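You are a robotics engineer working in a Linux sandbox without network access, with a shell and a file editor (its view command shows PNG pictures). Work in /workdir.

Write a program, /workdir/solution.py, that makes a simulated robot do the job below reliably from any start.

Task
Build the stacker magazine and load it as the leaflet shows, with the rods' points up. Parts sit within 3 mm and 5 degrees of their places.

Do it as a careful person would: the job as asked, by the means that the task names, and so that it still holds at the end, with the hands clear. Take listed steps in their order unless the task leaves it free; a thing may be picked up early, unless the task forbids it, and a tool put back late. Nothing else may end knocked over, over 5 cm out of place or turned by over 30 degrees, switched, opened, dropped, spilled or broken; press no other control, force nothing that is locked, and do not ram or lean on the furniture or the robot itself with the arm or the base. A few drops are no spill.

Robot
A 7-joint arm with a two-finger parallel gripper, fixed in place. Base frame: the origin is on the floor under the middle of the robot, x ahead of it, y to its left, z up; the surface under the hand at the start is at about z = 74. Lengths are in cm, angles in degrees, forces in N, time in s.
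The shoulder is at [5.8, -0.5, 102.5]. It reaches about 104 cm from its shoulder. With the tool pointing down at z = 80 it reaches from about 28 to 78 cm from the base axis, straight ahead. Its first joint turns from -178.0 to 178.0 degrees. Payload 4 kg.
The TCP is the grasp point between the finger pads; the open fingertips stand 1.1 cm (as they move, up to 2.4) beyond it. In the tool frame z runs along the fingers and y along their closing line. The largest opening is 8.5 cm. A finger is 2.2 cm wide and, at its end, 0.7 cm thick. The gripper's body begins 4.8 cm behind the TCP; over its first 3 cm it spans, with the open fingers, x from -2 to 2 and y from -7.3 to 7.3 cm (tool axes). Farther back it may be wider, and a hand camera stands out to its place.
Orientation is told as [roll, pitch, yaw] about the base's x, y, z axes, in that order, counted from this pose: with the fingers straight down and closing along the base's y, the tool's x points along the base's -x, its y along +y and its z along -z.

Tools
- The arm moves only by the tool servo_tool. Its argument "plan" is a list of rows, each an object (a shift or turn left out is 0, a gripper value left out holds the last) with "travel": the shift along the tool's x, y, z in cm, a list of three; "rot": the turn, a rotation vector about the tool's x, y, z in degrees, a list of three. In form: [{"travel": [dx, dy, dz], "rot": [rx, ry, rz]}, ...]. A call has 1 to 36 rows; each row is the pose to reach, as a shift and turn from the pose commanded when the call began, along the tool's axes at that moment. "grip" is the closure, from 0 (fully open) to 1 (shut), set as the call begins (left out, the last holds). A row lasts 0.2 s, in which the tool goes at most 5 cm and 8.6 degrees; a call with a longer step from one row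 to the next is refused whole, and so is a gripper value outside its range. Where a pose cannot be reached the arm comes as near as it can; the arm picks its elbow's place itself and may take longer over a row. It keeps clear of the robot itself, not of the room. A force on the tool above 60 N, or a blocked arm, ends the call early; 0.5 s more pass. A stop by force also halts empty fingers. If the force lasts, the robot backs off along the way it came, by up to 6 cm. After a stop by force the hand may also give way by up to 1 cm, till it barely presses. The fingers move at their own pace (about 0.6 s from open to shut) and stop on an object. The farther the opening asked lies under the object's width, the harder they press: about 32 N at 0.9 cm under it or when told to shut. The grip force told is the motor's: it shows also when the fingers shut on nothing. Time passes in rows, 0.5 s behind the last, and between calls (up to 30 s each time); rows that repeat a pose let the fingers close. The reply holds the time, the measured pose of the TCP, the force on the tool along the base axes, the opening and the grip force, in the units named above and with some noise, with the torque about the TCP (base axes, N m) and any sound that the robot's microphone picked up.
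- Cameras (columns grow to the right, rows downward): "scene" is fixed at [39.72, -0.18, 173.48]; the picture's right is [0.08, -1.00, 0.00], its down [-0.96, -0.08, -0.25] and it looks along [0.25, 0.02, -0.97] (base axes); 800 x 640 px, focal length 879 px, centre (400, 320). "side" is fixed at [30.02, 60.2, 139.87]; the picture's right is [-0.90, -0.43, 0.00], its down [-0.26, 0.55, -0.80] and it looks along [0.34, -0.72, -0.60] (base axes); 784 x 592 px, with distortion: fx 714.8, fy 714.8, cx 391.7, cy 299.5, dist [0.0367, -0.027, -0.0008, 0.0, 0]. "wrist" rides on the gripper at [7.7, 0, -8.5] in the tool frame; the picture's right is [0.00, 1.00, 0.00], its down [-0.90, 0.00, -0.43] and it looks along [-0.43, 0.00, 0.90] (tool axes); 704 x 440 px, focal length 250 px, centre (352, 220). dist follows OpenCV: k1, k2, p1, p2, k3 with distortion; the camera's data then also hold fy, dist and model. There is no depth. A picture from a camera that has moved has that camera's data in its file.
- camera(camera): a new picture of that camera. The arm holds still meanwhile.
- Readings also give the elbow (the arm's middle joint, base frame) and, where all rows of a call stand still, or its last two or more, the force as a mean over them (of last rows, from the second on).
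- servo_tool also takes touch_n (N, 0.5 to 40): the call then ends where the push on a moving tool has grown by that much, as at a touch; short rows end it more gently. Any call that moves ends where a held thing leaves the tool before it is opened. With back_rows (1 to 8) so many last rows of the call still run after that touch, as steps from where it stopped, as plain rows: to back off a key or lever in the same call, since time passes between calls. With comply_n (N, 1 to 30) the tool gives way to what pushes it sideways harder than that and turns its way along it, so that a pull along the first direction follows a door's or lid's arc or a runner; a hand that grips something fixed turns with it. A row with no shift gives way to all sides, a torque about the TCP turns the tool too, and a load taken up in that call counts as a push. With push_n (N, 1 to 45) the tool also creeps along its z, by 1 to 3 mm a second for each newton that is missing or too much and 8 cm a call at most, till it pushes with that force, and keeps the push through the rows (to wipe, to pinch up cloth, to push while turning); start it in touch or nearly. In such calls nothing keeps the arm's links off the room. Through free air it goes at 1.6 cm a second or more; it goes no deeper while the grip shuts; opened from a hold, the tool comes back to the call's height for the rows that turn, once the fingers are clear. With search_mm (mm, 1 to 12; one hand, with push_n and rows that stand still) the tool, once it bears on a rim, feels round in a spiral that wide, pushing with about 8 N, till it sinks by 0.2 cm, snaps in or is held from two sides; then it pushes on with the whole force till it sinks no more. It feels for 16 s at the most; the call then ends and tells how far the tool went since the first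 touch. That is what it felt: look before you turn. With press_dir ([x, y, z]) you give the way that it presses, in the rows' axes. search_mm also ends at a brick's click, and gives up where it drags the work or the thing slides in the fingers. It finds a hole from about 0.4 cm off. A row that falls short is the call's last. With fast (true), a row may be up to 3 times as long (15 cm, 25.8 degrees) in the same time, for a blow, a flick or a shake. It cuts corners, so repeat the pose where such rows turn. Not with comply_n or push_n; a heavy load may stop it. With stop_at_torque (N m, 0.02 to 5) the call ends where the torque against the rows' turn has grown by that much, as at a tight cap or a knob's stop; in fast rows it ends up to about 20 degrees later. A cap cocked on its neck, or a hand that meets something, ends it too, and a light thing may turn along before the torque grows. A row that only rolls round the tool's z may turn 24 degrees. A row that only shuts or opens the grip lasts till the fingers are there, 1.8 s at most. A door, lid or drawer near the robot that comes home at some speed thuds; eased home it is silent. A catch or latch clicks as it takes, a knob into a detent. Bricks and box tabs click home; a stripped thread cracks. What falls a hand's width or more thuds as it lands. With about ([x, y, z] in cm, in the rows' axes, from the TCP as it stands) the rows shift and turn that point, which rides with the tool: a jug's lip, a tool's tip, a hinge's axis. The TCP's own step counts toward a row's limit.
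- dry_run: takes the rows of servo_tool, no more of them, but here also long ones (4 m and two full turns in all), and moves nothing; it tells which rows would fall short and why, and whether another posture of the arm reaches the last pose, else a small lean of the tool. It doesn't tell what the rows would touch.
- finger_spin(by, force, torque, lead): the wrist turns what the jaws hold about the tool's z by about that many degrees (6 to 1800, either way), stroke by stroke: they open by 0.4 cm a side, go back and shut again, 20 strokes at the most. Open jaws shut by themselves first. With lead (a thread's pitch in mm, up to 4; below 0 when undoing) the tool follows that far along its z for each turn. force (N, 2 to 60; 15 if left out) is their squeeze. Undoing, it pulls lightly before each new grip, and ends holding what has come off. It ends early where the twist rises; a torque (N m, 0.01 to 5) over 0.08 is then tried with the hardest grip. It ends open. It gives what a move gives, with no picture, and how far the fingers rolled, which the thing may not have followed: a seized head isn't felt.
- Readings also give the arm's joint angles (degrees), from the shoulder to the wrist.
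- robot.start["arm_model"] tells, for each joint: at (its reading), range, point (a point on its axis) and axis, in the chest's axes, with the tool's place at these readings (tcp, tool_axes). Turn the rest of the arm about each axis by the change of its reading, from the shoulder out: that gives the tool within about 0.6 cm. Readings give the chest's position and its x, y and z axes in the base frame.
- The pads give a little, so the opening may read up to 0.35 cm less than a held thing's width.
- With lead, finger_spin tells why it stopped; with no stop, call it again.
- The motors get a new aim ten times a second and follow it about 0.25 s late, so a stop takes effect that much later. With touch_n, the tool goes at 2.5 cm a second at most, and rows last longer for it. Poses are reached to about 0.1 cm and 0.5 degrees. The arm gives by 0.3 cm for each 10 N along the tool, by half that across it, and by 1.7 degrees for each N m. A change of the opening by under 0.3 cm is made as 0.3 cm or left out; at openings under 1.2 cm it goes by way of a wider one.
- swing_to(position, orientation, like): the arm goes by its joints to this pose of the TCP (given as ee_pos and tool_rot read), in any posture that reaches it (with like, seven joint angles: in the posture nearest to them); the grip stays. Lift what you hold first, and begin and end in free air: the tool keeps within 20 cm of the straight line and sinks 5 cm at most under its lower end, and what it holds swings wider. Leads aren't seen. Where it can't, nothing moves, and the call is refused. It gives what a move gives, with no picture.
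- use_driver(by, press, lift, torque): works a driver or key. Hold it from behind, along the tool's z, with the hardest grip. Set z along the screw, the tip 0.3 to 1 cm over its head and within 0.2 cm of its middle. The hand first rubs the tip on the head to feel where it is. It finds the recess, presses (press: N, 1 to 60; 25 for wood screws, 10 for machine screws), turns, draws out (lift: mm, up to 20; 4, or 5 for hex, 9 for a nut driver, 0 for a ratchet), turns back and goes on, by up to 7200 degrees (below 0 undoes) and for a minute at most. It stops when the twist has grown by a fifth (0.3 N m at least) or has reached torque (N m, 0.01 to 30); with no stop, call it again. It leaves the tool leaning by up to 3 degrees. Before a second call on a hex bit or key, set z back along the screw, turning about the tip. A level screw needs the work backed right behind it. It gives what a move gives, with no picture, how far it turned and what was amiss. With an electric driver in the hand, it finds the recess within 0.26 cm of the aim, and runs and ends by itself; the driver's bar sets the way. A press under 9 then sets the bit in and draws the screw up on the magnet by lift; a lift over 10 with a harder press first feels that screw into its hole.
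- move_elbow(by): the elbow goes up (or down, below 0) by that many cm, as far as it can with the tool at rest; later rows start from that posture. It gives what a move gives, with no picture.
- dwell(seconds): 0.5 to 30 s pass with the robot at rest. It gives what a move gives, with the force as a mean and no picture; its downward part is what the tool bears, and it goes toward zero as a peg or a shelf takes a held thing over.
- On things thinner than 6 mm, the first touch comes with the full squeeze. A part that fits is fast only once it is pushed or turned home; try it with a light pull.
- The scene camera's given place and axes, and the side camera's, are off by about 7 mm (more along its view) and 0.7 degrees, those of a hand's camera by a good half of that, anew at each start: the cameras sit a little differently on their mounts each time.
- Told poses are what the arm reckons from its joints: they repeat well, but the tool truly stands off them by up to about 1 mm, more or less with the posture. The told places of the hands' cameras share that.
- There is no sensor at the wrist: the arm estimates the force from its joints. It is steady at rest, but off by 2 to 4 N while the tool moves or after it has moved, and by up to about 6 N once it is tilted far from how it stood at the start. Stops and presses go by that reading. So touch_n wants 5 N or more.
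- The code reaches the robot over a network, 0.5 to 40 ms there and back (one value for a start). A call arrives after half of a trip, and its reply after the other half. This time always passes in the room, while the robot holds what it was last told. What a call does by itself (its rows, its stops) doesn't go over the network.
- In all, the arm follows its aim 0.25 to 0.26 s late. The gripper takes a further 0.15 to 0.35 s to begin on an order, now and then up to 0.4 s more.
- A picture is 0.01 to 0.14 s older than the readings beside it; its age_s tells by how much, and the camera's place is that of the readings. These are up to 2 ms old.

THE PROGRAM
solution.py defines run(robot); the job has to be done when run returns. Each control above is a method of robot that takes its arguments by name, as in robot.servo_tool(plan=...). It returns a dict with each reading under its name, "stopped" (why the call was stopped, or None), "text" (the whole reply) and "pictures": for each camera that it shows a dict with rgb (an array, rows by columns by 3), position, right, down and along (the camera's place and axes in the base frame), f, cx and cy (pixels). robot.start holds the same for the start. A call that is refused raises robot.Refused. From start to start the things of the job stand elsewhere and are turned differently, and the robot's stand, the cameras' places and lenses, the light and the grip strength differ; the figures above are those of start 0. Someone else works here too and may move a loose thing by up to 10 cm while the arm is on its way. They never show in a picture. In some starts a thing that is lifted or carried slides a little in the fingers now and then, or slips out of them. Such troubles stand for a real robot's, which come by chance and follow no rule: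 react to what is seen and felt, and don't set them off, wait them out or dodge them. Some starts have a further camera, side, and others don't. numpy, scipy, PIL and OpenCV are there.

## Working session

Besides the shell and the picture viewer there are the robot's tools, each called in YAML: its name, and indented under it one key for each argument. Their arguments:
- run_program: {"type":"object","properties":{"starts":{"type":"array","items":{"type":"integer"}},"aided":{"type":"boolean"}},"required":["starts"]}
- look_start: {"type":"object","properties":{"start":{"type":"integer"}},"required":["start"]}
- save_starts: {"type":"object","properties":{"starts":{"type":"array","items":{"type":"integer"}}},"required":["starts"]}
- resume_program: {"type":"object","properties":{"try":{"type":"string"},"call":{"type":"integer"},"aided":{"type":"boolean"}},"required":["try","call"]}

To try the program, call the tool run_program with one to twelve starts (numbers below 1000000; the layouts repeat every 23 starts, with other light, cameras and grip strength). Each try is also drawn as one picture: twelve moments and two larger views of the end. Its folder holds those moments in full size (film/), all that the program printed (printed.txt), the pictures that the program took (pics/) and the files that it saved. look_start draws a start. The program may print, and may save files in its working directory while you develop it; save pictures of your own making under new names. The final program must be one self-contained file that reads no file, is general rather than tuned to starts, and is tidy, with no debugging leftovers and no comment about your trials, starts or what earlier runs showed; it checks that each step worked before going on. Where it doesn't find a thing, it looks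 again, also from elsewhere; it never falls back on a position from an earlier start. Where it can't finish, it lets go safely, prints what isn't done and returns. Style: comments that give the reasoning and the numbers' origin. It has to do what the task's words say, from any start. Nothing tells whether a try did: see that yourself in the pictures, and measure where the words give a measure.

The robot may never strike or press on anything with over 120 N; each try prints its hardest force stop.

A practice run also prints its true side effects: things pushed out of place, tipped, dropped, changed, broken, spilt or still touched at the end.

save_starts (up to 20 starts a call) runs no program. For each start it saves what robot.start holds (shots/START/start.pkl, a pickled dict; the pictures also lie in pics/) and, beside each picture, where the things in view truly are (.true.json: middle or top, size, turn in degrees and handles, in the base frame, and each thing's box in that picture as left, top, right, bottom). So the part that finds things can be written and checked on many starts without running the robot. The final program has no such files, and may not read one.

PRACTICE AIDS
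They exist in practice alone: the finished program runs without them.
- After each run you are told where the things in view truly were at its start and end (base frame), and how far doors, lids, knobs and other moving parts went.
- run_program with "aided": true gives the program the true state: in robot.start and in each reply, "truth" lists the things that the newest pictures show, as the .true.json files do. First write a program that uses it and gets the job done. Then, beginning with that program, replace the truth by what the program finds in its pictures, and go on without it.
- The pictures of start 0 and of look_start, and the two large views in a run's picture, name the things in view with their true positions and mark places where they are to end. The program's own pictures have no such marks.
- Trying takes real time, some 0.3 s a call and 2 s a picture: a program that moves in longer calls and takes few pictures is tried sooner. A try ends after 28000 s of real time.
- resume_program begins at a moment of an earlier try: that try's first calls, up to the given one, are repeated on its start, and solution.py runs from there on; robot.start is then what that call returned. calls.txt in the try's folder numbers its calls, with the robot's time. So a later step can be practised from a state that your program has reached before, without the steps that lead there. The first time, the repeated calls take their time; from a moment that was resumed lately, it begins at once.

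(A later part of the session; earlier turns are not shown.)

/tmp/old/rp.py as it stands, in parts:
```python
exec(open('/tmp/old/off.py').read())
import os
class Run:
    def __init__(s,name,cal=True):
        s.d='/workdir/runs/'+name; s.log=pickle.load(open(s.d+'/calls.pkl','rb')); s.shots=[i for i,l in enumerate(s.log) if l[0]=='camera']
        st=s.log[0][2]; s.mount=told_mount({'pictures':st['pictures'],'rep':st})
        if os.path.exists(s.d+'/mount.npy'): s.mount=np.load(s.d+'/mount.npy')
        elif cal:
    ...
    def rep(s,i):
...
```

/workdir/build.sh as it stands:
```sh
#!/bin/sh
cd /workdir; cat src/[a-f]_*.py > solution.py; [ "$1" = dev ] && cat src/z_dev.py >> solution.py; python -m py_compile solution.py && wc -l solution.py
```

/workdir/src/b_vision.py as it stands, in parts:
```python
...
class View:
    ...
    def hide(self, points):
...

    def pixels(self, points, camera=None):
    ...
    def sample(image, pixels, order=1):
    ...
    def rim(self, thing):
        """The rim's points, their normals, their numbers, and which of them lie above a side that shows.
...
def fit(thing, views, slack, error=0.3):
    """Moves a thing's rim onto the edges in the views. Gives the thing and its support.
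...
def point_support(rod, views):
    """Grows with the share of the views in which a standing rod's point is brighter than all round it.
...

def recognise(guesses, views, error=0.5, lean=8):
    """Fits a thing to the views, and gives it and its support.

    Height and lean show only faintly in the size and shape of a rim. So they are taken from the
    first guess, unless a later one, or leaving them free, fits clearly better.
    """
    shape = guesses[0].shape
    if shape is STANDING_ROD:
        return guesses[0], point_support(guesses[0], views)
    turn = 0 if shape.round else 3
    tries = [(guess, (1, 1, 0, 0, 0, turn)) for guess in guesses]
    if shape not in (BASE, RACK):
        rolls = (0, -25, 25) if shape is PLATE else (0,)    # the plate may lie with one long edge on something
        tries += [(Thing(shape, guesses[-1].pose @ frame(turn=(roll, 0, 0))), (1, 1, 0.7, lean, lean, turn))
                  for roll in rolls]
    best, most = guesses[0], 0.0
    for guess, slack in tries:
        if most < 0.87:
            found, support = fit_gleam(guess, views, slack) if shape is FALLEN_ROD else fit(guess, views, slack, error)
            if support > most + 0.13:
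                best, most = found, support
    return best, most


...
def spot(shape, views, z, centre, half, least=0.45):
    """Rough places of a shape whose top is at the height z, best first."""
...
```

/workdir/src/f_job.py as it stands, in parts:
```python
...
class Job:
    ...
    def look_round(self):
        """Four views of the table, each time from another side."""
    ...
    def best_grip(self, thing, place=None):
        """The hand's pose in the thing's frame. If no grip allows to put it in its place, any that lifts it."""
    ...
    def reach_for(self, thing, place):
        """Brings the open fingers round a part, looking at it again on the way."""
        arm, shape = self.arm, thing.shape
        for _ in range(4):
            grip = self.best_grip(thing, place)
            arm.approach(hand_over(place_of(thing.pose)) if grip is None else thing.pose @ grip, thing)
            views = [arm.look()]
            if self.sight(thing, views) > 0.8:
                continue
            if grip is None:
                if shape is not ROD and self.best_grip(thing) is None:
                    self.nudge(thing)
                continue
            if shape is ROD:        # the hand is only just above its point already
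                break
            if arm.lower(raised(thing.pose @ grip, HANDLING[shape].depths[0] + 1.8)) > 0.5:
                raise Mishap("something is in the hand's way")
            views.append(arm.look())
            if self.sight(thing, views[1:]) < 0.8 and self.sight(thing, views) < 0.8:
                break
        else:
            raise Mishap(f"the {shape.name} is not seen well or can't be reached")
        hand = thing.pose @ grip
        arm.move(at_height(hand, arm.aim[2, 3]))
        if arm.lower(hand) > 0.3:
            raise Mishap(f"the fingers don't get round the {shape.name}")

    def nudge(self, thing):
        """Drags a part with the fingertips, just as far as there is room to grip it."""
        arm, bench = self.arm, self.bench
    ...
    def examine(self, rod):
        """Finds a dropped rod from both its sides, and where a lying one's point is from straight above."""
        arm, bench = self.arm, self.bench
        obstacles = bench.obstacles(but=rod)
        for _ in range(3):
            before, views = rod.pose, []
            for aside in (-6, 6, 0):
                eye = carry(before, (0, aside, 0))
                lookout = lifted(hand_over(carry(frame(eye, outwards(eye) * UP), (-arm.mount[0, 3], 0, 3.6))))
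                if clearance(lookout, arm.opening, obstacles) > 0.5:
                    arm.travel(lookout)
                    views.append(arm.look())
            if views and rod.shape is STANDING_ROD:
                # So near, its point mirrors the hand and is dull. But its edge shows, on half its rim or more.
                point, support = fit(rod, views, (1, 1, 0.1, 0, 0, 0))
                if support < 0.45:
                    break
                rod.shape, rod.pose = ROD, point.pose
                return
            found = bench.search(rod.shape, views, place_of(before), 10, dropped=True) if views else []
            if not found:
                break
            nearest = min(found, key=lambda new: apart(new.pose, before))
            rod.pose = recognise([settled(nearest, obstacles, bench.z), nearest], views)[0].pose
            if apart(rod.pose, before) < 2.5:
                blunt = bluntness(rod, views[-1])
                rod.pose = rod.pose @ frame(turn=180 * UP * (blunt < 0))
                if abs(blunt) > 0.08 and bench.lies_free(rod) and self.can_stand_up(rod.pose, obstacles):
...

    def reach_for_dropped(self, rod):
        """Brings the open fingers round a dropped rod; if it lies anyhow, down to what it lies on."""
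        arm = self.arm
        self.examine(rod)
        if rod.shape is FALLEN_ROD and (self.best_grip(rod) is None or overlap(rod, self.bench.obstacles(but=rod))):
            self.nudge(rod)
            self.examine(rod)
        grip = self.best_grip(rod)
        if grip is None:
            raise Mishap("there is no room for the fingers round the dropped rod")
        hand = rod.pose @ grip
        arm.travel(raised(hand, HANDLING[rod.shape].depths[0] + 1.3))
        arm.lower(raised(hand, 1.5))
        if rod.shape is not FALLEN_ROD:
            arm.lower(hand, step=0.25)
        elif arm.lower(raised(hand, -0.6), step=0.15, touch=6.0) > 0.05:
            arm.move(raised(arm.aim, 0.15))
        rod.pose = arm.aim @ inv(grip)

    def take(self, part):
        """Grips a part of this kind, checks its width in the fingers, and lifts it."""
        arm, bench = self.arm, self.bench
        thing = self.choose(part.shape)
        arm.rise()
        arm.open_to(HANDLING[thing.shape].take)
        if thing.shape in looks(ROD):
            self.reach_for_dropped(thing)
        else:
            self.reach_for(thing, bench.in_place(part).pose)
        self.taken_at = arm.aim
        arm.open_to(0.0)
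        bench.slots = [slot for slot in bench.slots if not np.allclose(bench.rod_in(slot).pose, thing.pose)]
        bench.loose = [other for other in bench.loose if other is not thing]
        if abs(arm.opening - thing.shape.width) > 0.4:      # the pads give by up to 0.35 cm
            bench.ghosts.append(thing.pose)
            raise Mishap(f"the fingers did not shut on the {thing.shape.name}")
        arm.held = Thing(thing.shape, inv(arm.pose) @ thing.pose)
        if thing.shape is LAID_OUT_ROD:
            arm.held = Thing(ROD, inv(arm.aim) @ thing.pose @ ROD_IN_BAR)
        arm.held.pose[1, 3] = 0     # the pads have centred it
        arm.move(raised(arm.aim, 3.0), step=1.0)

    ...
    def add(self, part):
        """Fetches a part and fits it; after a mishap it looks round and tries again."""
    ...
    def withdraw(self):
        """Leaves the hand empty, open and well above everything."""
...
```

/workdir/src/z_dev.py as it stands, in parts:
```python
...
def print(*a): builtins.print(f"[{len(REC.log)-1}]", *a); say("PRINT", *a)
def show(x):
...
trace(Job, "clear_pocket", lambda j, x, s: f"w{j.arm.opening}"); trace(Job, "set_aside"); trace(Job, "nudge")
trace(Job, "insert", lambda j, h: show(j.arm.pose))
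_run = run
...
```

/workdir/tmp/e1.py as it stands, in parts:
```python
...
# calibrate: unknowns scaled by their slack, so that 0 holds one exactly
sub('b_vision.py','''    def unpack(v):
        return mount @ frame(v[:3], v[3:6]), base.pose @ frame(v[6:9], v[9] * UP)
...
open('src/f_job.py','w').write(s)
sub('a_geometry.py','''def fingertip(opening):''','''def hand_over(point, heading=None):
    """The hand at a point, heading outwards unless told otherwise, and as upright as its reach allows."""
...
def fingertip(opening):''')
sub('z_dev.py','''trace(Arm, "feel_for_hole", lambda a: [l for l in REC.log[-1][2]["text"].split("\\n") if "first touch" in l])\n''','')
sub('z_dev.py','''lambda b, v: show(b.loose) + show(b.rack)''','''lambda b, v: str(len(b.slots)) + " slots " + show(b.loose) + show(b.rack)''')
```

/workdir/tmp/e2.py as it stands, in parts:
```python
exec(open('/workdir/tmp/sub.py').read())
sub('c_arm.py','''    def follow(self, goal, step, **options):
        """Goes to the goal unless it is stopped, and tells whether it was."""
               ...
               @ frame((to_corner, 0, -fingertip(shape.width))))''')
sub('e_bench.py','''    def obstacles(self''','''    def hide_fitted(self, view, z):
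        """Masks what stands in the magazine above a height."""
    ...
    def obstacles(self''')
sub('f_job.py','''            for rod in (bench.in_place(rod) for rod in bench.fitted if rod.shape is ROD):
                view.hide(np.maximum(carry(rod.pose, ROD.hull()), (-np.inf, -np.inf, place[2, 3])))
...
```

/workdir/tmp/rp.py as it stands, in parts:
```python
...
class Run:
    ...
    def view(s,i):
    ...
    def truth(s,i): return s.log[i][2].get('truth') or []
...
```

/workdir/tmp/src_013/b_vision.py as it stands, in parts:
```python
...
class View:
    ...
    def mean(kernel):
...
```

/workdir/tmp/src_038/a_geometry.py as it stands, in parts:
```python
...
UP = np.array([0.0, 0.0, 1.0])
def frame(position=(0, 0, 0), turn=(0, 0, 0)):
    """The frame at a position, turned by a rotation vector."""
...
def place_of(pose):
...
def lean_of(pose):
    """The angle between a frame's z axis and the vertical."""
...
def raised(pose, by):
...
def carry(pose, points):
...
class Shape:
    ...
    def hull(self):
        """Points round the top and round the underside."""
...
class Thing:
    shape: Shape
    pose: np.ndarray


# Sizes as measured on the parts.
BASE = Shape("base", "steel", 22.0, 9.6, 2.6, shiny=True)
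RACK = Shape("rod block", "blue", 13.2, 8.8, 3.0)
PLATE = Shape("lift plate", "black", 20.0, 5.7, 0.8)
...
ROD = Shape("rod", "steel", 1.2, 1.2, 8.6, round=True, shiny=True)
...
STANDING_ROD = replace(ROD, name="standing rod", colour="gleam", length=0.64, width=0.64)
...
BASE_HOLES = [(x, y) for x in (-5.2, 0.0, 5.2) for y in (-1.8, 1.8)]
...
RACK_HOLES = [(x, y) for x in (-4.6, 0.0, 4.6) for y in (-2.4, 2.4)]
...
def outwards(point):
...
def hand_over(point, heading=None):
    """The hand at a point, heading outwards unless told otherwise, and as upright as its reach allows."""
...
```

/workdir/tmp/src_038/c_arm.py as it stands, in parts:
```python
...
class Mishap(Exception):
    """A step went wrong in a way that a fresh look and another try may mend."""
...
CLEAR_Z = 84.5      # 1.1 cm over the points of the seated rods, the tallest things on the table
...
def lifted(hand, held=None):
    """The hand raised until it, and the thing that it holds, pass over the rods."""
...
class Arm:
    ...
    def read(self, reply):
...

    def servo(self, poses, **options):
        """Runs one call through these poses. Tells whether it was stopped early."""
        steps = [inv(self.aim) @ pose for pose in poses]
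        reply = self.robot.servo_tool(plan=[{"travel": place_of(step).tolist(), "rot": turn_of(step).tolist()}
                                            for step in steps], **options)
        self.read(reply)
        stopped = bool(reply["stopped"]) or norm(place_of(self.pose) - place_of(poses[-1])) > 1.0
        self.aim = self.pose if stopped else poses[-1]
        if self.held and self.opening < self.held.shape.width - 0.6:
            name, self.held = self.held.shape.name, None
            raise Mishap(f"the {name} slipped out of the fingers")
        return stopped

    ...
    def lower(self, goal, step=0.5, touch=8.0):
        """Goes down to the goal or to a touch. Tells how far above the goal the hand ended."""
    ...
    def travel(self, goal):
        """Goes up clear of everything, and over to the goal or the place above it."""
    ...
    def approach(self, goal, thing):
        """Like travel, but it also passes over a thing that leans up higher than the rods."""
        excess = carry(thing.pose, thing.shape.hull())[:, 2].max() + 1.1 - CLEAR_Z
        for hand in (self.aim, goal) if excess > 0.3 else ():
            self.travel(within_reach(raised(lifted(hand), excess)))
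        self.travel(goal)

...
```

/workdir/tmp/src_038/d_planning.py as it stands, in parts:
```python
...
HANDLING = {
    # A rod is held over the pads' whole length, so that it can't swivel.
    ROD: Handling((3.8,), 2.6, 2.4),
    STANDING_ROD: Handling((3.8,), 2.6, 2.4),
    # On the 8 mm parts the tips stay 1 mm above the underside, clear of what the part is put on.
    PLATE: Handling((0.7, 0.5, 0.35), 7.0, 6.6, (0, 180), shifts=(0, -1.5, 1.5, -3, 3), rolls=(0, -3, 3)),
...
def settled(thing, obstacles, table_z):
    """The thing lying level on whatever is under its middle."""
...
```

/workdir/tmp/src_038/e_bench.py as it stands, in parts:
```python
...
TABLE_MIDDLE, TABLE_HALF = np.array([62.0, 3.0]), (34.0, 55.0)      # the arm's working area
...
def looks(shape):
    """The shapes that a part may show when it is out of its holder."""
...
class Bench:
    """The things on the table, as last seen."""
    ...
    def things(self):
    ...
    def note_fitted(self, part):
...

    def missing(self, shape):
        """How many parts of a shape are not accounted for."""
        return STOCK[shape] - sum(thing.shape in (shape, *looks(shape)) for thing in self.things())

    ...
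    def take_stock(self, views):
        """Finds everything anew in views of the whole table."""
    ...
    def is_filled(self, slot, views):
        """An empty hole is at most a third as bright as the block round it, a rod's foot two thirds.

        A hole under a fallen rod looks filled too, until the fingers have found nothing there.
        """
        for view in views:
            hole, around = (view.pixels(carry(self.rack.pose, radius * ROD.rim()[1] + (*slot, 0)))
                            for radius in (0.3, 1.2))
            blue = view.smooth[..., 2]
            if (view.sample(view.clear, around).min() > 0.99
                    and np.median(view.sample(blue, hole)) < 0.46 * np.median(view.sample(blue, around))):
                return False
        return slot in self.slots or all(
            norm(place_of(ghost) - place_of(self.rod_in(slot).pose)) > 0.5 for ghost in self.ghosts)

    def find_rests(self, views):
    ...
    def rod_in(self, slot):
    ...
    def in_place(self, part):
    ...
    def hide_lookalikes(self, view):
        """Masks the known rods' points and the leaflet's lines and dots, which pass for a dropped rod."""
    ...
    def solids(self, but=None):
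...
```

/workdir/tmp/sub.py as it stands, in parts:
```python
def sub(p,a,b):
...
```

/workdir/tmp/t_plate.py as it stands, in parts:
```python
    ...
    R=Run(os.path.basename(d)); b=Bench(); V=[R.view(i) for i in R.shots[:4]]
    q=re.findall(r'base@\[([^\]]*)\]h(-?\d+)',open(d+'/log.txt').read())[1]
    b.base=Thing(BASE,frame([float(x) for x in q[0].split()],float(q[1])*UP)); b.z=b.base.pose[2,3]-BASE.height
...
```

```bash
cd /workdir && cat > tmp/t_ray.py <<'E'
exec(open('/workdir/tmp/rp.py').read())
import re
for name in sys.argv[1:]:
    R=Run(name); log=open(R.d+'/log.txt').read(); n=0
    for m in re.finditer(r'\[\s*(\d+)\s+\d+\] choose  -> standing rod',log):
        i=int(m[1]); j=[int(x) for x in re.findall(r'\[\s*(\d+)\s+\d+\] take_stock',log) if int(x)<=i][-1]
        ids=[s for s in R.shots if s<=j][-4:]; V=[R.view(s) for s in ids]
        T=[t for k in ids for t in R.truth(k) if t['name']=='guide rod' and t['tilt']<45 and not 78.85<t['centre'][2]<79.15]
        if not T: continue
        T=T[-1]; n+=1
        if n>4: break
        c=np.array(T['centre'])+(0,0,4.3); print(name,j,'true',T['centre'],T['tilt'])
        for k,v in enumerate(V):
            for g in spot(STANDING_ROD,[v],84,c,3.2):
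                eye=place_of(v.camera); zs=np.arange(82,86,.1)
                pts=[eye+(place_of(g.pose)-eye)*(z-eye[2])/(84-eye[2]) for z in zs]
                s=np.array([point_support(Thing(STANDING_ROD,frame(p)),V) for p in pts]); top=s>s.max()-.02
                print('   view',k,'best',np.mean(np.array(pts)[top],0),'sup %.2f'%s.max(),'z range',zs[top][[0,-1]],'min %.2f'%s.min())
E
python tmp/t_ray.py 040_start2004 018_start10 019_start18 019_start3 2>&1 | cut -c1-130
```

```text
040_start2004 85 true [75.6, 0.9, 80.3] 18
   view 2 best [75.01  2.04 84.45] sup 1.00 z range [83.  85.9] min 0.71
040_start2004 106 true [75.6, 0.9, 80.3] 18
   view 0 best [75.64  4.27 83.86] sup 1.00 z range [83.2 85.9] min 0.71
   view 1 best [74.09  1.7  85.15] sup 1.00 z range [84.4 85.9] min 0.71
040_start2004 127 true [75.6, 0.9, 80.3] 18
   view 1 best [74.9   1.98 84.4 ] sup 1.00 z range [84.2 84.6] min 0.71
   view 2 best [74.96  1.95 84.45] sup 1.00 z range [84.3 84.6] min 0.71
040_start2004 148 true [75.6, 0.9, 80.3] 18
   view 2 best [74.92  1.94 84.45] sup 1.00 z range [83.  85.9] min 0.71
018_start10 103 true [62.0, 26.0, 78.3] 0
   view 0 best [61.69 26.66 83.95] sup 1.00 z range [82.  85.9] min 1.00
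018_start10 187 true [65.6, 20.0, 80.9] 0
   view 1 best [66.62 20.39 83.95] sup 1.00 z range [82.  85.9] min 1.00
018_start10 207 true [65.6, 20.0, 80.9] 0
   view 1 best [65.88 20.52 84.6 ] sup 1.00 z range [83.3 85.9] min 0.71
018_start10 247 true [65.6, 20.0, 80.9] 0
   view 1 best [66.62 20.39 83.95] sup 1.00 z range [82.  85.9] min 1.00
019_start18 177 true [60.0, 24.0, 80.9] 0
   view 1 best [60.61 24.6  83.95] sup 1.00 z range [82.  85.9] min 1.00
019_start18 219 true [60.0, 24.0, 80.9] 0
   view 2 best [60.71 24.5  83.95] sup 1.00 z range [82.  85.9] min 1.00
019_start18 295 true [58.0, 32.0, 78.3] 0
   view 0 best [58.08 32.07 82.6 ] sup 1.00 z range [82.4 82.8] min 0.71
   view 1 best [58.08 32.05 82.6 ] sup 1.00 z range [82.4 82.8] min 0.71
019_start3 95 true [75.1, 14.0, 80.9] 0
   view 1 best [75.27 14.05 85.35] sup 1.00 z range [84.8 85.9] min 0.71
019_start3 191 true [70.0, 24.0, 78.3] 0
   view 1 best [69.02 23.6  83.95] sup 1.00 z range [82.  85.9] min 1.00
```

```bash
cd /workdir && cat > tmp/t_pt.py <<'E'
exec(open('/workdir/tmp/rp.py').read())
import re
def sets():
    for name in sys.argv[1:]:
        R=Run(name); log=open(R.d+'/log.txt').read(); n=0
        for m in re.finditer(r'\[\s*(\d+)\s+\d+\] choose  -> standing rod@\[(.*?)\]',log):
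            i=int(m[1]); ids=[s for s in R.shots if i<s<=i+9][:3]
            T=[t for k in ids for t in R.truth(k) if t['name']=='guide rod' and t['tilt']<45 and not 78.85<t['centre'][2]<79.15]
            if not T or len(ids)<3: continue
            n+=1
            if n>4: break
            yield name,i,[R.view(s) for s in ids],np.array([float(x) for x in m[2].split()]),T[-1],R
if __name__=='__main__' or 1:
  crops=[]
  for name,i,V,p,T,R in sets():
    t0=time.time(); res=[]
    for z in np.arange(82.2,86,.4):
        for g in spot(STANDING_ROD,V,z,p,2.0,least=0.0)[:2]:
            f,s=fit(g,V,(1,1,.3,0,0,0)); res.append((s,place_of(f.pose)))
    res.sort(key=lambda r:-r[0]); c=np.array(T['centre'])+(0,0,4.3) if T['tilt']<3 else np.array((74.93,1.97,84.42))
    alt=[r for r in res if norm(r[1]-res[0][1])>.4]
    print(name,i,'true',c,'found',res and (res[0][1],round(res[0][0],2)),'next',alt and (alt[0][1],round(alt[0][0],2)),'at truth %.2f'%fit(Thing(STANDING_ROD,frame(c)),V,(1,1,.3,0,0,0))[1],'%.1fs'%(time.time()-t0))
    row=[]
    for v in V:
        u=v.pixels(c).round().astype(int); im=np.pad(v.rgb,((40,40),(40,40),(0,0)))[u[1]+16:u[1]+64,u[0]+16:u[0]+64]
        row.append(cv2.resize(im[...,::-1],(144,144),interpolation=cv2.INTER_CUBIC) if im.shape[:2]==(48,48) else np.zeros((144,144,3)))
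    crops.append(np.vstack(row))
  cv2.imwrite('tmp/m.png',np.hstack(crops))
E
python tmp/t_pt.py 040_start2004 018_start10 018_start3 019_start18 019_start3 2>&1 | cut -c1-190
```

```text
[ WARN:0@6.300] global loadsave.cpp:1063 imwrite_ Unsupported depth image for selected encoder is fallbacked to CV_8U.
040_start2004 90 true [74.93  1.97 84.42] found (array([74.91,  2.02, 84.48]), np.float64(0.76)) next (array([74.85,  2.63, 83.42]), np.float64(0.39)) at truth 0.76 0.4s
040_start2004 111 true [74.93  1.97 84.42] found (array([74.91,  2.02, 84.45]), np.float64(0.85)) next (array([75.01,  2.69, 83.2 ]), np.float64(0.35)) at truth 0.85 0.4s
040_start2004 132 true [74.93  1.97 84.42] found (array([74.92,  2.01, 84.55]), np.float64(0.82)) next (array([74.99,  2.67, 83.21]), np.float64(0.38)) at truth 0.82 0.4s
040_start2004 153 true [74.93  1.97 84.42] found (array([74.92,  2.02, 84.55]), np.float64(0.8)) next (array([74.89,  2.63, 83.4 ]), np.float64(0.39)) at truth 0.80 0.3s
018_start10 108 true [62.  26.  82.6] found (array([62.05, 26.02, 82.7 ]), np.float64(1.0)) next (array([62.03, 25.16, 84.42]), np.float64(0.18)) at truth 1.00 0.5s
018_start10 192 true [65.6 20.  85.2] found (array([67.98, 24.72, 90.1 ]), np.float64(0.18)) next (array([67.95, 24.83, 90.49]), np.float64(0.18)) at truth 0.66 0.2s
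018_start10 212 true [65.6 20.  85.2] found (array([62.81, 14.4 , 76.29]), np.float64(0.34)) next (array([66.81, 24.64, 90.  ]), np.float64(0.21)) at truth 0.95 0.4s
018_start10 252 true [65.6 20.  85.2] found [] next [] at truth 0.70 0.1s
018_start3 237 true [75.1 14.1 85.2] found (array([78.39, 15.39, 82.61]), np.float64(0.14)) next (array([77.56, 19.16, 89.14]), np.float64(0.13)) at truth 0.60 0.3s
018_start3 257 true [75.1 14.1 85.2] found [] next [] at truth 0.92 0.1s
018_start3 277 true [75.1 14.1 85.2] found [] next [] at truth 0.89 0.1s
018_start3 297 true [75.1 14.1 85.2] found (array([76.43, 12.82, 84.1 ]), np.float64(0.16)) next (array([78.46, 15.41, 81.95]), np.float64(0.14)) at truth 0.55 0.1s
019_start18 182 true [60.  24.  85.2] found (array([ 36.97, -25.46,  85.53]), np.float64(0.07)) next (array([ 36.38, -24.41,  80.01]), np.float64(0.06)) at truth 0.00 0.3s
019_start18 219 true [60.  24.  85.2] found [] next [] at truth 0.87 0.1s
019_start18 300 true [58.  32.  82.6] found (array([58.04, 32.05, 82.63]), np.float64(1.0)) next (array([57.47, 34.76, 90.85]), np.float64(0.19)) at truth 1.00 0.5s
019_start3 100 true [75.1 14.  85.2] found (array([77.25, 14.82, 86.09]), np.float64(0.15)) next [] at truth 0.91 0.1s
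019_start3 196 true [70.  24.  82.6] found (array([70.1 , 24.06, 82.71]), np.float64(1.0)) next (array([71.16, 25.66, 82.6 ]), 0.0) at truth 1.00 0.5s
```

View /workdir/tmp/m.png

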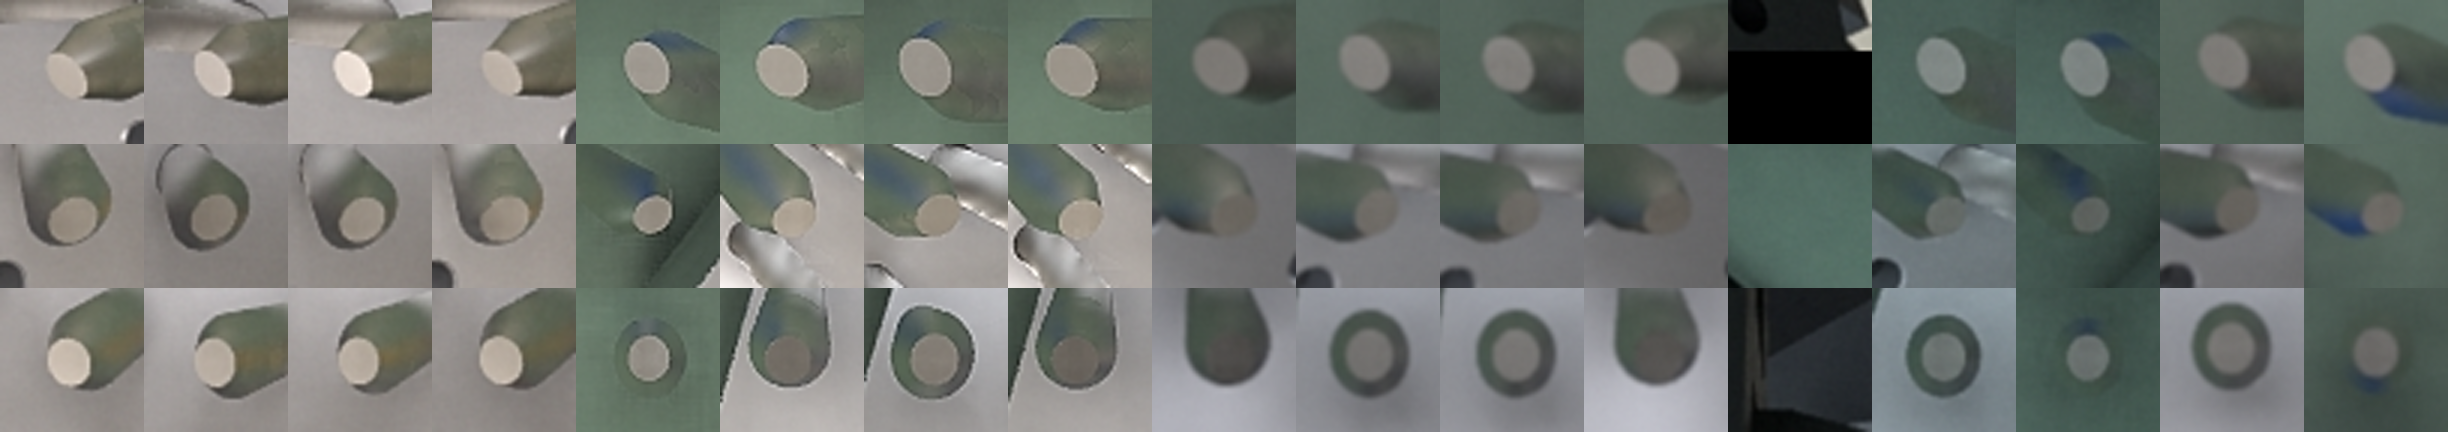

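```bash
cd /workdir && cat > tmp/t_pt2.py <<'E'
src_=open('/workdir/tmp/t_pt.py').read(); exec(src_[:src_.index("if __name__")])
def find_point(near, views):
    steps=np.arange(-2.5,2.51,0.1)
    grid=np.array(list(product(steps,steps,steps[5:-5:2])))+near
    circle=ROD.rim()[1][::4]
    contrast=0
    for view in views:
        inner,outer=(view.sample(view.colours["gleam"],view.pixels(grid[:,None]+r*circle)) for r in (0.2,0.44))
        contrast=contrast+np.minimum(inner-outer,CAP).mean(axis=1)
    fits=[fit(Thing(STANDING_ROD,frame(p)),views,(1,1,.3,0,0,0),0.15) for p in grid[np.argsort(-contrast)[:N]]]
    return max(fits,key=lambda f:f[1])
for name,i,V,p,T,R in sets():
    c=np.array(T['centre'])+(0,0,4.3) if T['tilt']<3 else np.array((74.93,1.97,84.42))
    if norm(c-p)>5: continue
    for v in V:
        for t in R.truth(i+2)+R.truth(i+5):
            if t['name']=='guide rod' and 78.85<t['centre'][2]<79.15: v.hide(np.array(t['centre'])+(0,0,4.3)+ROD.rim()[0])
    out=[]
    for CAP,N in ((.1,1),(.1,8),(.3,1),(.3,8)):
        t0=time.time(); f,s=find_point(np.r_[p[:2],84],V); out.append(f"e{norm(place_of(f.pose)-c):.2f} s{s:.2f}")
    print(name,i,'start off %.1f'%norm(c-p),out,'%.1fs'%(time.time()-t0),flush=True)
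E
python tmp/t_pt2.py 040_start2004 018_start10 018_start3 019_start18 019_start3 2>&1 | cut -c1-190
```

```text
040_start2004 90 start off 0.9 ['e0.08 s0.76', 'e0.08 s0.76', 'e0.08 s0.76', 'e0.08 s0.76'] 0.7s
040_start2004 111 start off 1.3 ['e0.06 s0.85', 'e0.06 s0.85', 'e0.06 s0.85', 'e0.06 s0.85'] 0.5s
040_start2004 132 start off 1.0 ['e0.14 s0.82', 'e0.14 s0.82', 'e0.14 s0.82', 'e0.14 s0.82'] 0.6s
040_start2004 153 start off 0.9 ['e0.14 s0.80', 'e0.14 s0.80', 'e0.14 s0.80', 'e0.14 s0.80'] 0.5s
018_start10 108 start off 0.1 ['e0.11 s1.00', 'e0.11 s1.00', 'e0.11 s1.00', 'e0.11 s1.00'] 0.5s
018_start10 192 start off 3.4 ['e0.16 s0.66', 'e0.16 s0.67', 'e0.16 s0.66', 'e0.16 s0.66'] 0.6s
018_start10 212 start off 1.7 ['e0.16 s0.95', 'e0.16 s0.95', 'e0.16 s0.95', 'e0.16 s0.95'] 0.6s
018_start10 252 start off 3.4 ['e0.14 s0.68', 'e0.14 s0.70', 'e0.14 s0.68', 'e0.14 s0.68'] 0.6s
018_start3 237 start off 3.4 ['e0.13 s0.60', 'e0.13 s0.60', 'e3.47 s0.13', 'e4.95 s0.16'] 0.7s
018_start3 257 start off 0.2 ['e0.15 s0.92', 'e0.15 s0.92', 'e0.15 s0.92', 'e0.15 s0.92'] 0.5s
018_start3 277 start off 0.2 ['e0.13 s0.89', 'e0.13 s0.89', 'e0.13 s0.89', 'e0.13 s0.89'] 0.5s
018_start3 297 start off 3.4 ['e3.41 s0.14', 'e3.56 s0.16', 'e3.56 s0.16', 'e3.56 s0.16'] 0.6s
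019_start18 219 start off 0.1 ['e0.06 s0.87', 'e0.06 s0.87', 'e0.06 s0.87', 'e0.06 s0.87'] 0.5s
019_start18 300 start off 0.1 ['e0.07 s1.00', 'e0.07 s1.00', 'e0.07 s1.00', 'e0.07 s1.00'] 0.5s
019_start3 100 start off 0.3 ['e0.18 s0.91', 'e0.18 s0.91', 'e0.18 s0.91', 'e0.18 s0.91'] 0.5s
019_start3 196 start off 0.2 ['e0.16 s1.00', 'e0.16 s1.00', 'e0.16 s1.00', 'e0.16 s1.00'] 0.5s
```

```bash
cd /workdir && cat > tmp/t_hole.py <<'E'
src_=open('/workdir/tmp/t_pt.py').read(); exec(src_[:src_.index("if __name__")])
for name,i,V,p,T,R in sets():
    q=re.findall(r'base@\[([^\]]*)\]h(-?\d+)',open(R.d+'/log.txt').read())[1]
    base=frame([float(x) for x in q[0].split()],float(q[1])*UP); out=[]
    rods=[t['centre'] for k in R.shots if i-12<k<i+9 for t in R.truth(k) if t['name']=='guide rod']
    for h in BASE_HOLES:
        r=[]
        for view in V:
            hole, around = (view.pixels(carry(base, radius * ROD.rim()[1] + (*h, 0))) for radius in (0.3, 1.2))
            blue=view.smooth[...,2]
            if view.sample(view.clear, around).min() > 0.99: r.append(np.median(view.sample(blue, hole))/np.median(view.sample(blue, around)))
        d=min(norm(np.array(c[:2])-carry(base,(*h,0))[:2]) for c in rods)
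        out.append(('F' if d<1.5 else 'e')+str(np.round(r,2)))
    print(name[4:],i,' '.join(out))
E
python tmp/t_hole.py 040_start2004 018_start10 018_start3 019_start3 2>&1 | cut -c1-190
```

```text
start2004 90 e[0.36 0.41 0.51] F[1.   0.68 0.75] e[0.45 0.38 0.42] F[0.83 0.65 0.71] e[0.43 0.48 0.42] F[0.68 1.05 0.85]
start2004 111 e[0.43 0.41 0.51] F[0.81 0.7  0.78] e[0.45 0.43 0.4 ] F[0.73 0.63 0.67] e[0.35 0.47 0.42] F[0.61 0.88 0.7 ]
start2004 132 e[0.4  0.41 0.47] F[0.81 0.64 0.81] e[0.46 0.42 0.4 ] F[0.66 0.62 0.7 ] e[0.39 0.5  0.43] F[0.62 0.96 0.75]
start2004 153 e[0.33 0.44 0.49] F[1.   0.69 0.75] e[0.49 0.39 0.38] F[0.91 0.67 0.76] e[0.43 0.46 0.4 ] F[0.69 1.03 0.85]
start10 108 e[0.43 0.44 0.49] F[0.51 0.8  0.67] e[0.47 0.38 0.49] F[0.72 0.95 0.83] e[0.46 0.38 0.42] e[0.47 0.44 0.45]
start10 192 F[1.03 0.64 0.94] F[0.79 0.79 0.87] e[0.38 0.41 0.44] F[0.86 0.82 0.87] e[0.49 0.33 0.4 ] F[0.79 0.98 0.91]
start10 212 F[1.05 0.83 0.89] F[0.82 0.92 0.76] e[0.45 0.43 0.49] F[0.73 0.67 0.74] e[0.53 0.36 0.44] F[0.89 0.75 0.75]
start10 252 F[1.01 0.82 0.88] F[0.66 0.83 0.91] e[0.39 0.39 0.44] F[0.84 0.8  0.9 ] e[0.48 0.31 0.44] F[0.9  0.91 0.93]
start3 237 e[0.34 0.59 0.36] F[0.65 0.82 0.8 ] e[0.38 0.52 0.58] e[0.45 1.14 0.55] e[0.48 0.48 0.52] e[0.54 0.48 0.54]
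start3 257 e[0.37 0.54 0.39] F[0.53 0.83 0.75] e[0.38 0.57 0.54] e[0.42 0.62 0.51] e[0.51 0.52 0.53] e[0.46 0.5  0.57]
start3 277 e[0.4  0.55 0.38] F[0.53 0.8  0.74] e[0.39 0.55 0.51] e[0.41 0.57 0.54] e[0.5  0.49 0.54] e[0.43 0.52 0.59]
start3 297 e[0.35 0.55 0.34] F[0.61 0.9  0.78] e[0.4  0.5  0.55] e[0.43 1.16 0.56] e[0.53 0.48 0.5 ] e[0.55 0.46 0.6 ]
start3 100 e[0.38 0.43 0.4 ] F[0.6  0.84 0.8 ] e[0.38 0.52 0.5 ] F[0.76 1.03 0.86] e[0.46 0.48 0.56] e[0.49 0.76 0.66]
start3 196 F[0.84 0.97 0.91] F[0.86 0.84] e[0.55 0.61 0.59] F[0.83 0.86] e[0.49 0.46 0.38] F[0.88]
```

```bash
cd /workdir && python - <<'E'
exec(open('tmp/sub.py').read())
sub('a_geometry.py','''    shape: Shape
    pose: np.ndarray
''','''    shape: Shape
    pose: np.ndarray

    def summit(self):
        """The point over its middle that is as high as its highest."""
        return np.r_[self.pose[:2, 3], carry(self.pose, self.shape.hull())[:, 2].max()]
''')
sub('b_vision.py','''def recognise(guesses''','''def find_point(near, views):
    """Seeks a standing rod's point within 2.5 cm of a place, in close views. Gives it and its support.

    So near, the flat mirrors the hand and is dull, but it is still a little lighter than its cone.
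    """
    shifts = np.arange(-2.5, 2.51, 0.1)
    places = near + np.array(list(product(shifts, shifts, shifts[::2])))
    contrast = 0.0
    for view in views:
        rings = [view.pixels(places[:, None] + radius * ROD.rim()[1][::4]) for radius in (0.2, 0.44)]
        flat, cone = (view.sample(view.colours["gleam"], ring) for ring in rings)
        contrast += (np.minimum(flat - cone, 0.1) * view.sample(view.clear, rings[0])).mean(axis=1)
    point, support = fit(Thing(STANDING_ROD, frame(places[np.argmax(contrast)])), views, (1, 1, 0.3, 0, 0, 0), 0.15)
    return place_of(point.pose), support


def lightness(hole, views):
    """How light a hole is against the top round it, where it looks darkest; 1 if it is not in view.

    An empty hole in the rod block has a third at most, and a rod's foot two thirds.
    """
    ratios = [1.0]
    for view in views:
        inside, around = (view.pixels(hole + radius * ROD.rim()[1]) for radius in (0.3, 1.2))
        if view.sample(view.clear, around).min() > 0.99:
            blue = view.smooth[..., 2]
            ratios.append(np.median(view.sample(blue, inside)) / np.median(view.sample(blue, around)))
    return min(ratios)


def recognise(guesses''')
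sub('c_arm.py','''        excess = carry(thing.pose, thing.shape.hull())[:, 2].max() + 1.1 - CLEAR_Z
''','''        excess = thing.summit()[2] + 1.1 - CLEAR_Z
''')
sub('c_arm.py','''    def servo(self, poses''','''    def lookout(self, point):
        """The hand with its camera straight above a point, and its tips at least 1 cm higher than that."""
        return lifted(hand_over(carry(frame(point, outwards(point) * UP), (-self.mount[0, 3], 0, 3.6))))

    def servo(self, poses''')
sub('e_bench.py','''        """An empty hole is at most a third as bright as the block round it, a rod's foot two thirds.

        A hole under a fallen rod looks filled too, until the fingers have found nothing there.
        """
        for view in views:
            hole, around = (view.pixels(carry(self.rack.pose, radius * ROD.rim()[1] + (*slot, 0)))
                            for radius in (0.3, 1.2))
            blue = view.smooth[..., 2]
            if (view.sample(view.clear, around).min() > 0.99
                    and np.median(view.sample(blue, hole)) < 0.46 * np.median(view.sample(blue, around))):
                return False
        return slot in self.slots or all(
            norm(place_of(ghost) - place_of(self.rod_in(slot).pose)) > 0.5 for ghost in self.ghosts)
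''','''        """A hole under a fallen rod looks filled too, until the fingers have found nothing there."""
        has_misled = any(norm(place_of(ghost) - place_of(self.rod_in(slot).pose)) < 0.5 for ghost in self.ghosts)
        return lightness(carry(self.rack.pose, (*slot, 0)), views) > 0.46 and (slot in self.slots or not has_misled)

    def rod_under(self, point, views):
        """The pose of the dropped rod with this point. It stands on something, or leans in a hole's mouth."""
        upright = Thing(ROD, frame(point))
        taken = [thing.pose[:2, 3] for thing in self.things() if thing.shape is ROD]
        holes = [carry(block.pose, (*hole, 0)) for block, holes in ((self.base, BASE_HOLES), (self.rack, RACK_HOLES))
                 if block for hole in holes]
        holes = [hole for hole in holes
                 if norm(point - hole) < ROD.height and all(norm(hole[:2] - other) > 1 for other in taken)]
        if not holes or abs(settled(upright, self.solids(but=upright), self.z).pose[2, 3] - point[2]) < 0.3:
            return upright.pose
        axis = point - max(holes, key=lambda hole: lightness(hole, views))
        return frame(point, np.degrees(np.cross(UP, axis / norm(axis))))
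''')
sub('e_bench.py','''    def missing(self, shape):''','''    def forget(self, thing):
        self.slots = [slot for slot in self.slots if not np.allclose(self.rod_in(slot).pose, thing.pose)]
        self.loose = [other for other in self.loose if other is not thing]

    def missing(self, shape):''')
sub('f_job.py','''        bench.slots = [slot for slot in bench.slots if not np.allclose(bench.rod_in(slot).pose, thing.pose)]
        bench.loose = [other for other in bench.loose if other is not thing]
''','''        bench.forget(thing)
''')
sub('f_job.py','''        if arm.lower(hand) > 0.3:
            raise Mishap(f"the fingers don't''','''        if arm.lower(hand) > 0.3:
            if shape is ROD:        # it may only lean in its hole, and then has to be sought as a dropped one
                self.bench.forget(thing)
                self.bench.ghosts.append(thing.pose)
            raise Mishap(f"the fingers don't''')
sub('f_job.py','''arm.approach(hand_over(place_of(thing.pose)) if grip is None else thing.pose @ grip, thing)''',
'''arm.approach(arm.lookout(thing.summit()) if grip is None else thing.pose @ grip, thing)''')
sub('f_job.py','''                eye = carry(before, (0, aside, 0))
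                lookout = lifted(hand_over(carry(frame(eye, outwards(eye) * UP), (-arm.mount[0, 3], 0, 3.6))))
''','''                lookout = arm.lookout(carry(before, (0, aside, 0)))
''')
sub('f_job.py','''                # So near, its point mirrors the hand and is dull. But its edge shows, on half its rim or more.
                point, support = fit(rod, views, (1, 1, 0.1, 0, 0, 0))
                if support < 0.45:
                    break
                rod.shape, rod.pose = ROD, point.pose
                return
''','''                bench.forget(rod)
                for view in views:
                    bench.hide_lookalikes(view)
                point, support = find_point(place_of(before), views)
                if support < 0.45:      # half of the flat's rim shows, or more
                    break
                rod.shape, rod.pose = ROD, bench.rod_under(point, views)
                return
''')
sub('f_job.py','''        arm.travel(raised(hand, HANDLING[rod.shape].depths[0] + 1.3))
        arm.lower(raised(hand, 1.5))
''','''        back = rod.pose[:3, 2] if rod.shape is ROD else UP      # along a leaning rod
        arm.travel(frame((HANDLING[rod.shape].depths[0] + 1.3) * back) @ hand)
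        arm.lower(frame(1.5 * back) @ hand)
''')
sub('e_bench.py','''settled(upright, self.solids(but=upright), self.z)''','''settled(upright, self.solids(), self.z)''')
E
./build.sh dev; cat > tmp/t_pt3.py <<'E'
src_=open('/workdir/tmp/t_pt.py').read(); exec(src_[:src_.index("if __name__")])
for name,i,V,p,T,R in sets():
    c=np.array(T['centre'])+(0,0,4.3) if T['tilt']<3 else np.array((74.93,1.97,84.42))
    if norm(c-p)>5: continue
    b=Bench(); V0=[R.view(k) for k in R.shots[:4]]; g=spot(BASE,V0,76.6,TABLE_MIDDLE,TABLE_HALF)[0]; b.base=recognise([g],V0)[0]; b.take_stock(V0)
    rods=[t['centre'] for k in R.shots if i-12<k<i+9 for t in R.truth(k) if t['name']=='guide rod' and 78.85<t['centre'][2]<79.15]
    b.fitted=[s for s in list(steps())[:6] if min(norm(b.in_place(s).pose[:2,3]-r[:2]) for r in rods)<1]
    for v in V: b.hide_lookalikes(v)
    t0=time.time(); P_,s=find_point(p,V); pose=b.rod_under(P_,V)
    print(name,i,f"e{norm(P_-c):.2f} s{s:.2f} lean {lean_of(pose):.1f} mid",carry(pose,(0,0,-4.3)),T['centre'],T['tilt'],'%.1fs'%(time.time()-t0),flush=True)
E
python tmp/t_pt3.py 040_start2004 018_start10 018_start3 019_start18 019_start3 2>&1 | cut -c1-190
```

```text
1800 solution.py
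040_start2004 90 e0.08 s0.76 lean 18.1 mid [75.62  0.89 80.39] [75.6, 0.9, 80.3] 18 0.6s
040_start2004 111 e0.06 s0.85 lean 18.1 mid [75.62  0.88 80.36] [75.6, 0.9, 80.3] 18 0.5s
040_start2004 132 e0.14 s0.82 lean 17.9 mid [75.62  0.89 80.46] [75.6, 0.9, 80.3] 18 0.6s
040_start2004 153 e0.14 s0.80 lean 17.9 mid [75.62  0.9  80.46] [75.6, 0.9, 80.3] 18 0.5s
018_start10 108 e0.11 s1.00 lean 0.0 mid [62.05 26.02 78.4 ] [62.0, 26.0, 78.3] 0 0.5s
018_start10 192 e0.16 s0.66 lean 0.0 mid [65.63 20.07 81.04] [65.6, 20.0, 80.9] 0 0.5s
018_start10 212 e0.16 s0.95 lean 0.0 mid [65.63 20.08 81.04] [65.6, 20.0, 80.9] 0 0.5s
018_start10 252 e0.14 s0.68 lean 0.0 mid [65.62 20.08 81.02] [65.6, 20.0, 80.9] 0 0.5s
018_start3 237 e0.13 s0.60 lean 0.0 mid [75.19 14.09 81.  ] [75.1, 14.1, 80.9] 0 0.5s
018_start3 257 e0.15 s0.92 lean 0.0 mid [75.2  14.09 81.  ] [75.1, 14.1, 80.9] 0 0.5s
018_start3 277 e0.13 s0.89 lean 0.0 mid [75.19 14.09 80.99] [75.1, 14.1, 80.9] 0 0.5s
018_start3 297 e3.41 s0.14 lean 0.0 mid [78.08 12.44 80.79] [75.1, 14.1, 80.9] 0 0.5s
019_start18 219 e0.06 s0.87 lean 0.0 mid [60.04 24.04 80.92] [60.0, 24.0, 80.9] 0 0.5s
019_start18 300 e0.07 s1.00 lean 0.0 mid [58.04 32.05 78.33] [58.0, 32.0, 78.3] 0 0.5s
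019_start3 100 e0.18 s0.91 lean 0.0 mid [75.23 14.04 81.02] [75.1, 14.0, 80.9] 0 0.5s
019_start3 196 e0.16 s1.00 lean 0.0 mid [70.1  24.06 78.41] [70.0, 24.0, 78.3] 0 0.5s
```

```bash
cd /workdir && cat > tmp/body_add.py <<'E'
def body(job, arm, bench, todo):
    arm.is_shut = True
    job.withdraw(); bench.take_stock(job.look_round())
    for part in todo[:2]:
        job.add(part); bench.note_fitted(part)
    job.withdraw()
E
python tmp/mkres.py 040_start2004 2 tmp/body_add.py
```

```text
1800 solution.py
```

resume_program:
  try: "040_start2004"
  call: 75
  aided: true

```text
start 2004: the program ran to its end; ended at 216 s after 28 calls; force stops 0; side effects: mg rod0 is still touched; picture: runs/041_start2004/film.png
truly, at the start (base frame, cm): guide rod middle [56.9, 29.2, 78.9], turned -77.0 degrees; guide rod middle [57.9, 24.7, 78.9], turned -77.0 degrees; guide rod middle [59.0, 20.2, 78.9], turned -77.0 degrees; guide rod middle [61.6, 30.3, 78.9], turned -77.0 degrees; guide rod middle [62.6, 25.8, 78.9], turned -77.0 degrees; guide rod middle [63.7, 21.3, 78.9], turned -77.0 degrees; lift plate middle [63.9, 4.5, 75.6], turned -96.0 degrees; sawn slug middle [53.2, 10.5, 75.0], turned -81.0 degrees; sawn slug middle [65.5, -12.8, 75.0], turned -8.0 degrees; spacer disc middle [77.5, -12.9, 75.6], turned -110.0 degrees; sawn slug middle [87.1, -20.6, 75.0], turned 134.0 degrees; sawn slug middle [65.2, -25.5, 75.0], turned 105.0 degrees; spacer disc middle [74.7, -20.7, 75.6], turned -110.0 degrees; magazine base middle [74.5, 5.0, 75.3], turned -90.0 degrees; pad rest middle [76.1, -16.8, 74.6], turned -110.0 degrees; rod block middle [60.3, 25.2, 75.5], turned -77.0 degrees
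truly, at the end (base frame, cm): guide rod middle [57.0, 29.2, 78.9], turned -90.0 degrees; guide rod middle [76.3, 5.0, 79.1], turned -120.0 degrees; guide rod middle [76.3, 10.2, 79.1], turned -120.0 degrees; guide rod middle [61.6, 30.3, 78.9], turned -77.0 degrees; guide rod middle [62.6, 25.8, 78.9], turned -77.0 degrees; guide rod middle [63.7, 21.3, 78.9], turned -77.0 degrees; lift plate middle [63.9, 4.5, 75.6], turned -96.0 degrees; sawn slug middle [53.2, 10.5, 75.0], turned -81.0 degrees; sawn slug middle [65.5, -12.8, 75.0], turned -8.0 degrees; spacer disc middle [77.5, -12.9, 75.6], turned -110.0 degrees; sawn slug middle [87.1, -20.6, 75.0], turned 134.0 degrees; sawn slug middle [65.2, -25.5, 75.0], turned 105.0 degrees; spacer disc middle [74.7, -20.7, 75.6], turned -110.0 degrees; rod block middle [60.3, 25.2, 75.5], turned -77.0 degrees; magazine base middle [74.5, 5.0, 75.3], turned -90.0 degrees
[28] Traceback (most recent call last):
  File "solution.py", line 1813, in run
    body(job, arm, bench, todo)
    ~~~~^^^^^^^^^^^^^^^^^^^^^^^
  File "solution.py", line 1823, in body
    job.add(part); bench.note_fitted(part)
    ~~~~~~~^^^^^^
  File "solution.py", line 1615, in add
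    if self.put(part):
       ~~~~~~~~^^^^^^
  File "solution.py", line 1485, in put
    self.set_aside()
    ~~~~~~~~~~~~~~^^
  File "solution.py", line 1744, in new
    r = old(*a, **k)
  File "solution.py", line 1548, in set_aside
    self.insert(hand, RACK_HOLE_DEPTH)
    ~~~~~~~~~~~^^^^^^^^^^^^^^^^^^^^^^^
  File "solution.py", line 1745, in new
    say(name, " ".join(s for s in map(show, a) if s.strip("(., )")) if args else "", "->", show(r), post(*a) if post else "")
                                                                                                    ~~~~^^^^
TypeError: <lambda>() takes 2 positional arguments but 3 were given
```

```bash
cd /workdir && python - <<'E'
exec(open('tmp/sub.py').read())
sub('z_dev.py','''lambda j, h: show(j.arm.pose)''','''lambda j, *a: show(j.arm.pose)''')
sub('f_job.py','''    def reach_for_dropped(self, rod):''','''    def reach_for_dropped(self, rod, place):''')
sub('f_job.py','''        grip = self.best_grip(rod)
        if grip is None:''','''        grip = self.best_grip(rod, place if rod.shape is ROD else None)
        if grip is None:''')
sub('f_job.py','''        if thing.shape in looks(ROD):
            self.reach_for_dropped(thing)
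        else:
            self.reach_for(thing, bench.in_place(part).pose)
''','''        reach = self.reach_for_dropped if thing.shape in looks(ROD) else self.reach_for
        reach(thing, bench.in_place(part).pose)
''')
E
python tmp/mkres.py 040_start2004 2 tmp/body_add.py
```

```text
1798 solution.py
```

resume_program:
  try: "040_start2004"
  call: 75
  aided: true

```text
start 2004: the program ran to its end; ended at 330 s after 81 calls; force stops 0; side effects: none; picture: runs/042_start2004/film.png
truly, at the start (base frame, cm): guide rod middle [56.9, 29.2, 78.9], turned -77.0 degrees; guide rod middle [57.9, 24.7, 78.9], turned -77.0 degrees; guide rod middle [59.0, 20.2, 78.9], turned -77.0 degrees; guide rod middle [61.6, 30.3, 78.9], turned -77.0 degrees; guide rod middle [62.6, 25.8, 78.9], turned -77.0 degrees; guide rod middle [63.7, 21.3, 78.9], turned -77.0 degrees; lift plate middle [63.9, 4.5, 75.6], turned -96.0 degrees; sawn slug middle [53.2, 10.5, 75.0], turned -81.0 degrees; sawn slug middle [65.5, -12.8, 75.0], turned -8.0 degrees; spacer disc middle [77.5, -12.9, 75.6], turned -110.0 degrees; sawn slug middle [87.1, -20.6, 75.0], turned 134.0 degrees; sawn slug middle [65.2, -25.5, 75.0], turned 105.0 degrees; spacer disc middle [74.7, -20.7, 75.6], turned -110.0 degrees; magazine base middle [74.5, 5.0, 75.3], turned -90.0 degrees; pad rest middle [76.1, -16.8, 74.6], turned -110.0 degrees; rod block middle [60.3, 25.2, 75.5], turned -77.0 degrees
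truly, at the end (base frame, cm): guide rod middle [76.3, -0.2, 79.1], turned -26.0 degrees; guide rod middle [76.3, 5.0, 79.1], turned -118.0 degrees; guide rod middle [76.3, 10.2, 79.1], turned -120.0 degrees; guide rod middle [61.6, 30.3, 78.9], turned -77.0 degrees; guide rod middle [62.6, 25.8, 78.9], turned -77.0 degrees; guide rod middle [72.7, 10.2, 79.1], turned -135.0 degrees; lift plate middle [63.9, 4.5, 75.6], turned -96.0 degrees; sawn slug middle [53.2, 10.5, 75.0], turned -81.0 degrees; sawn slug middle [65.5, -12.8, 75.0], turned -8.0 degrees; spacer disc middle [77.5, -12.9, 75.6], turned -110.0 degrees; sawn slug middle [87.1, -20.6, 75.0], turned 134.0 degrees; sawn slug middle [65.2, -25.5, 75.0], turned 105.0 degrees; spacer disc middle [74.7, -20.7, 75.6], turned -110.0 degrees; magazine base middle [74.5, 5.0, 75.3], turned -90.0 degrees; rod block middle [60.3, 25.2, 75.5], turned -77.0 degrees; leaflet middle [101.5, 17.4, 87.3], turned -102.0 degrees
```

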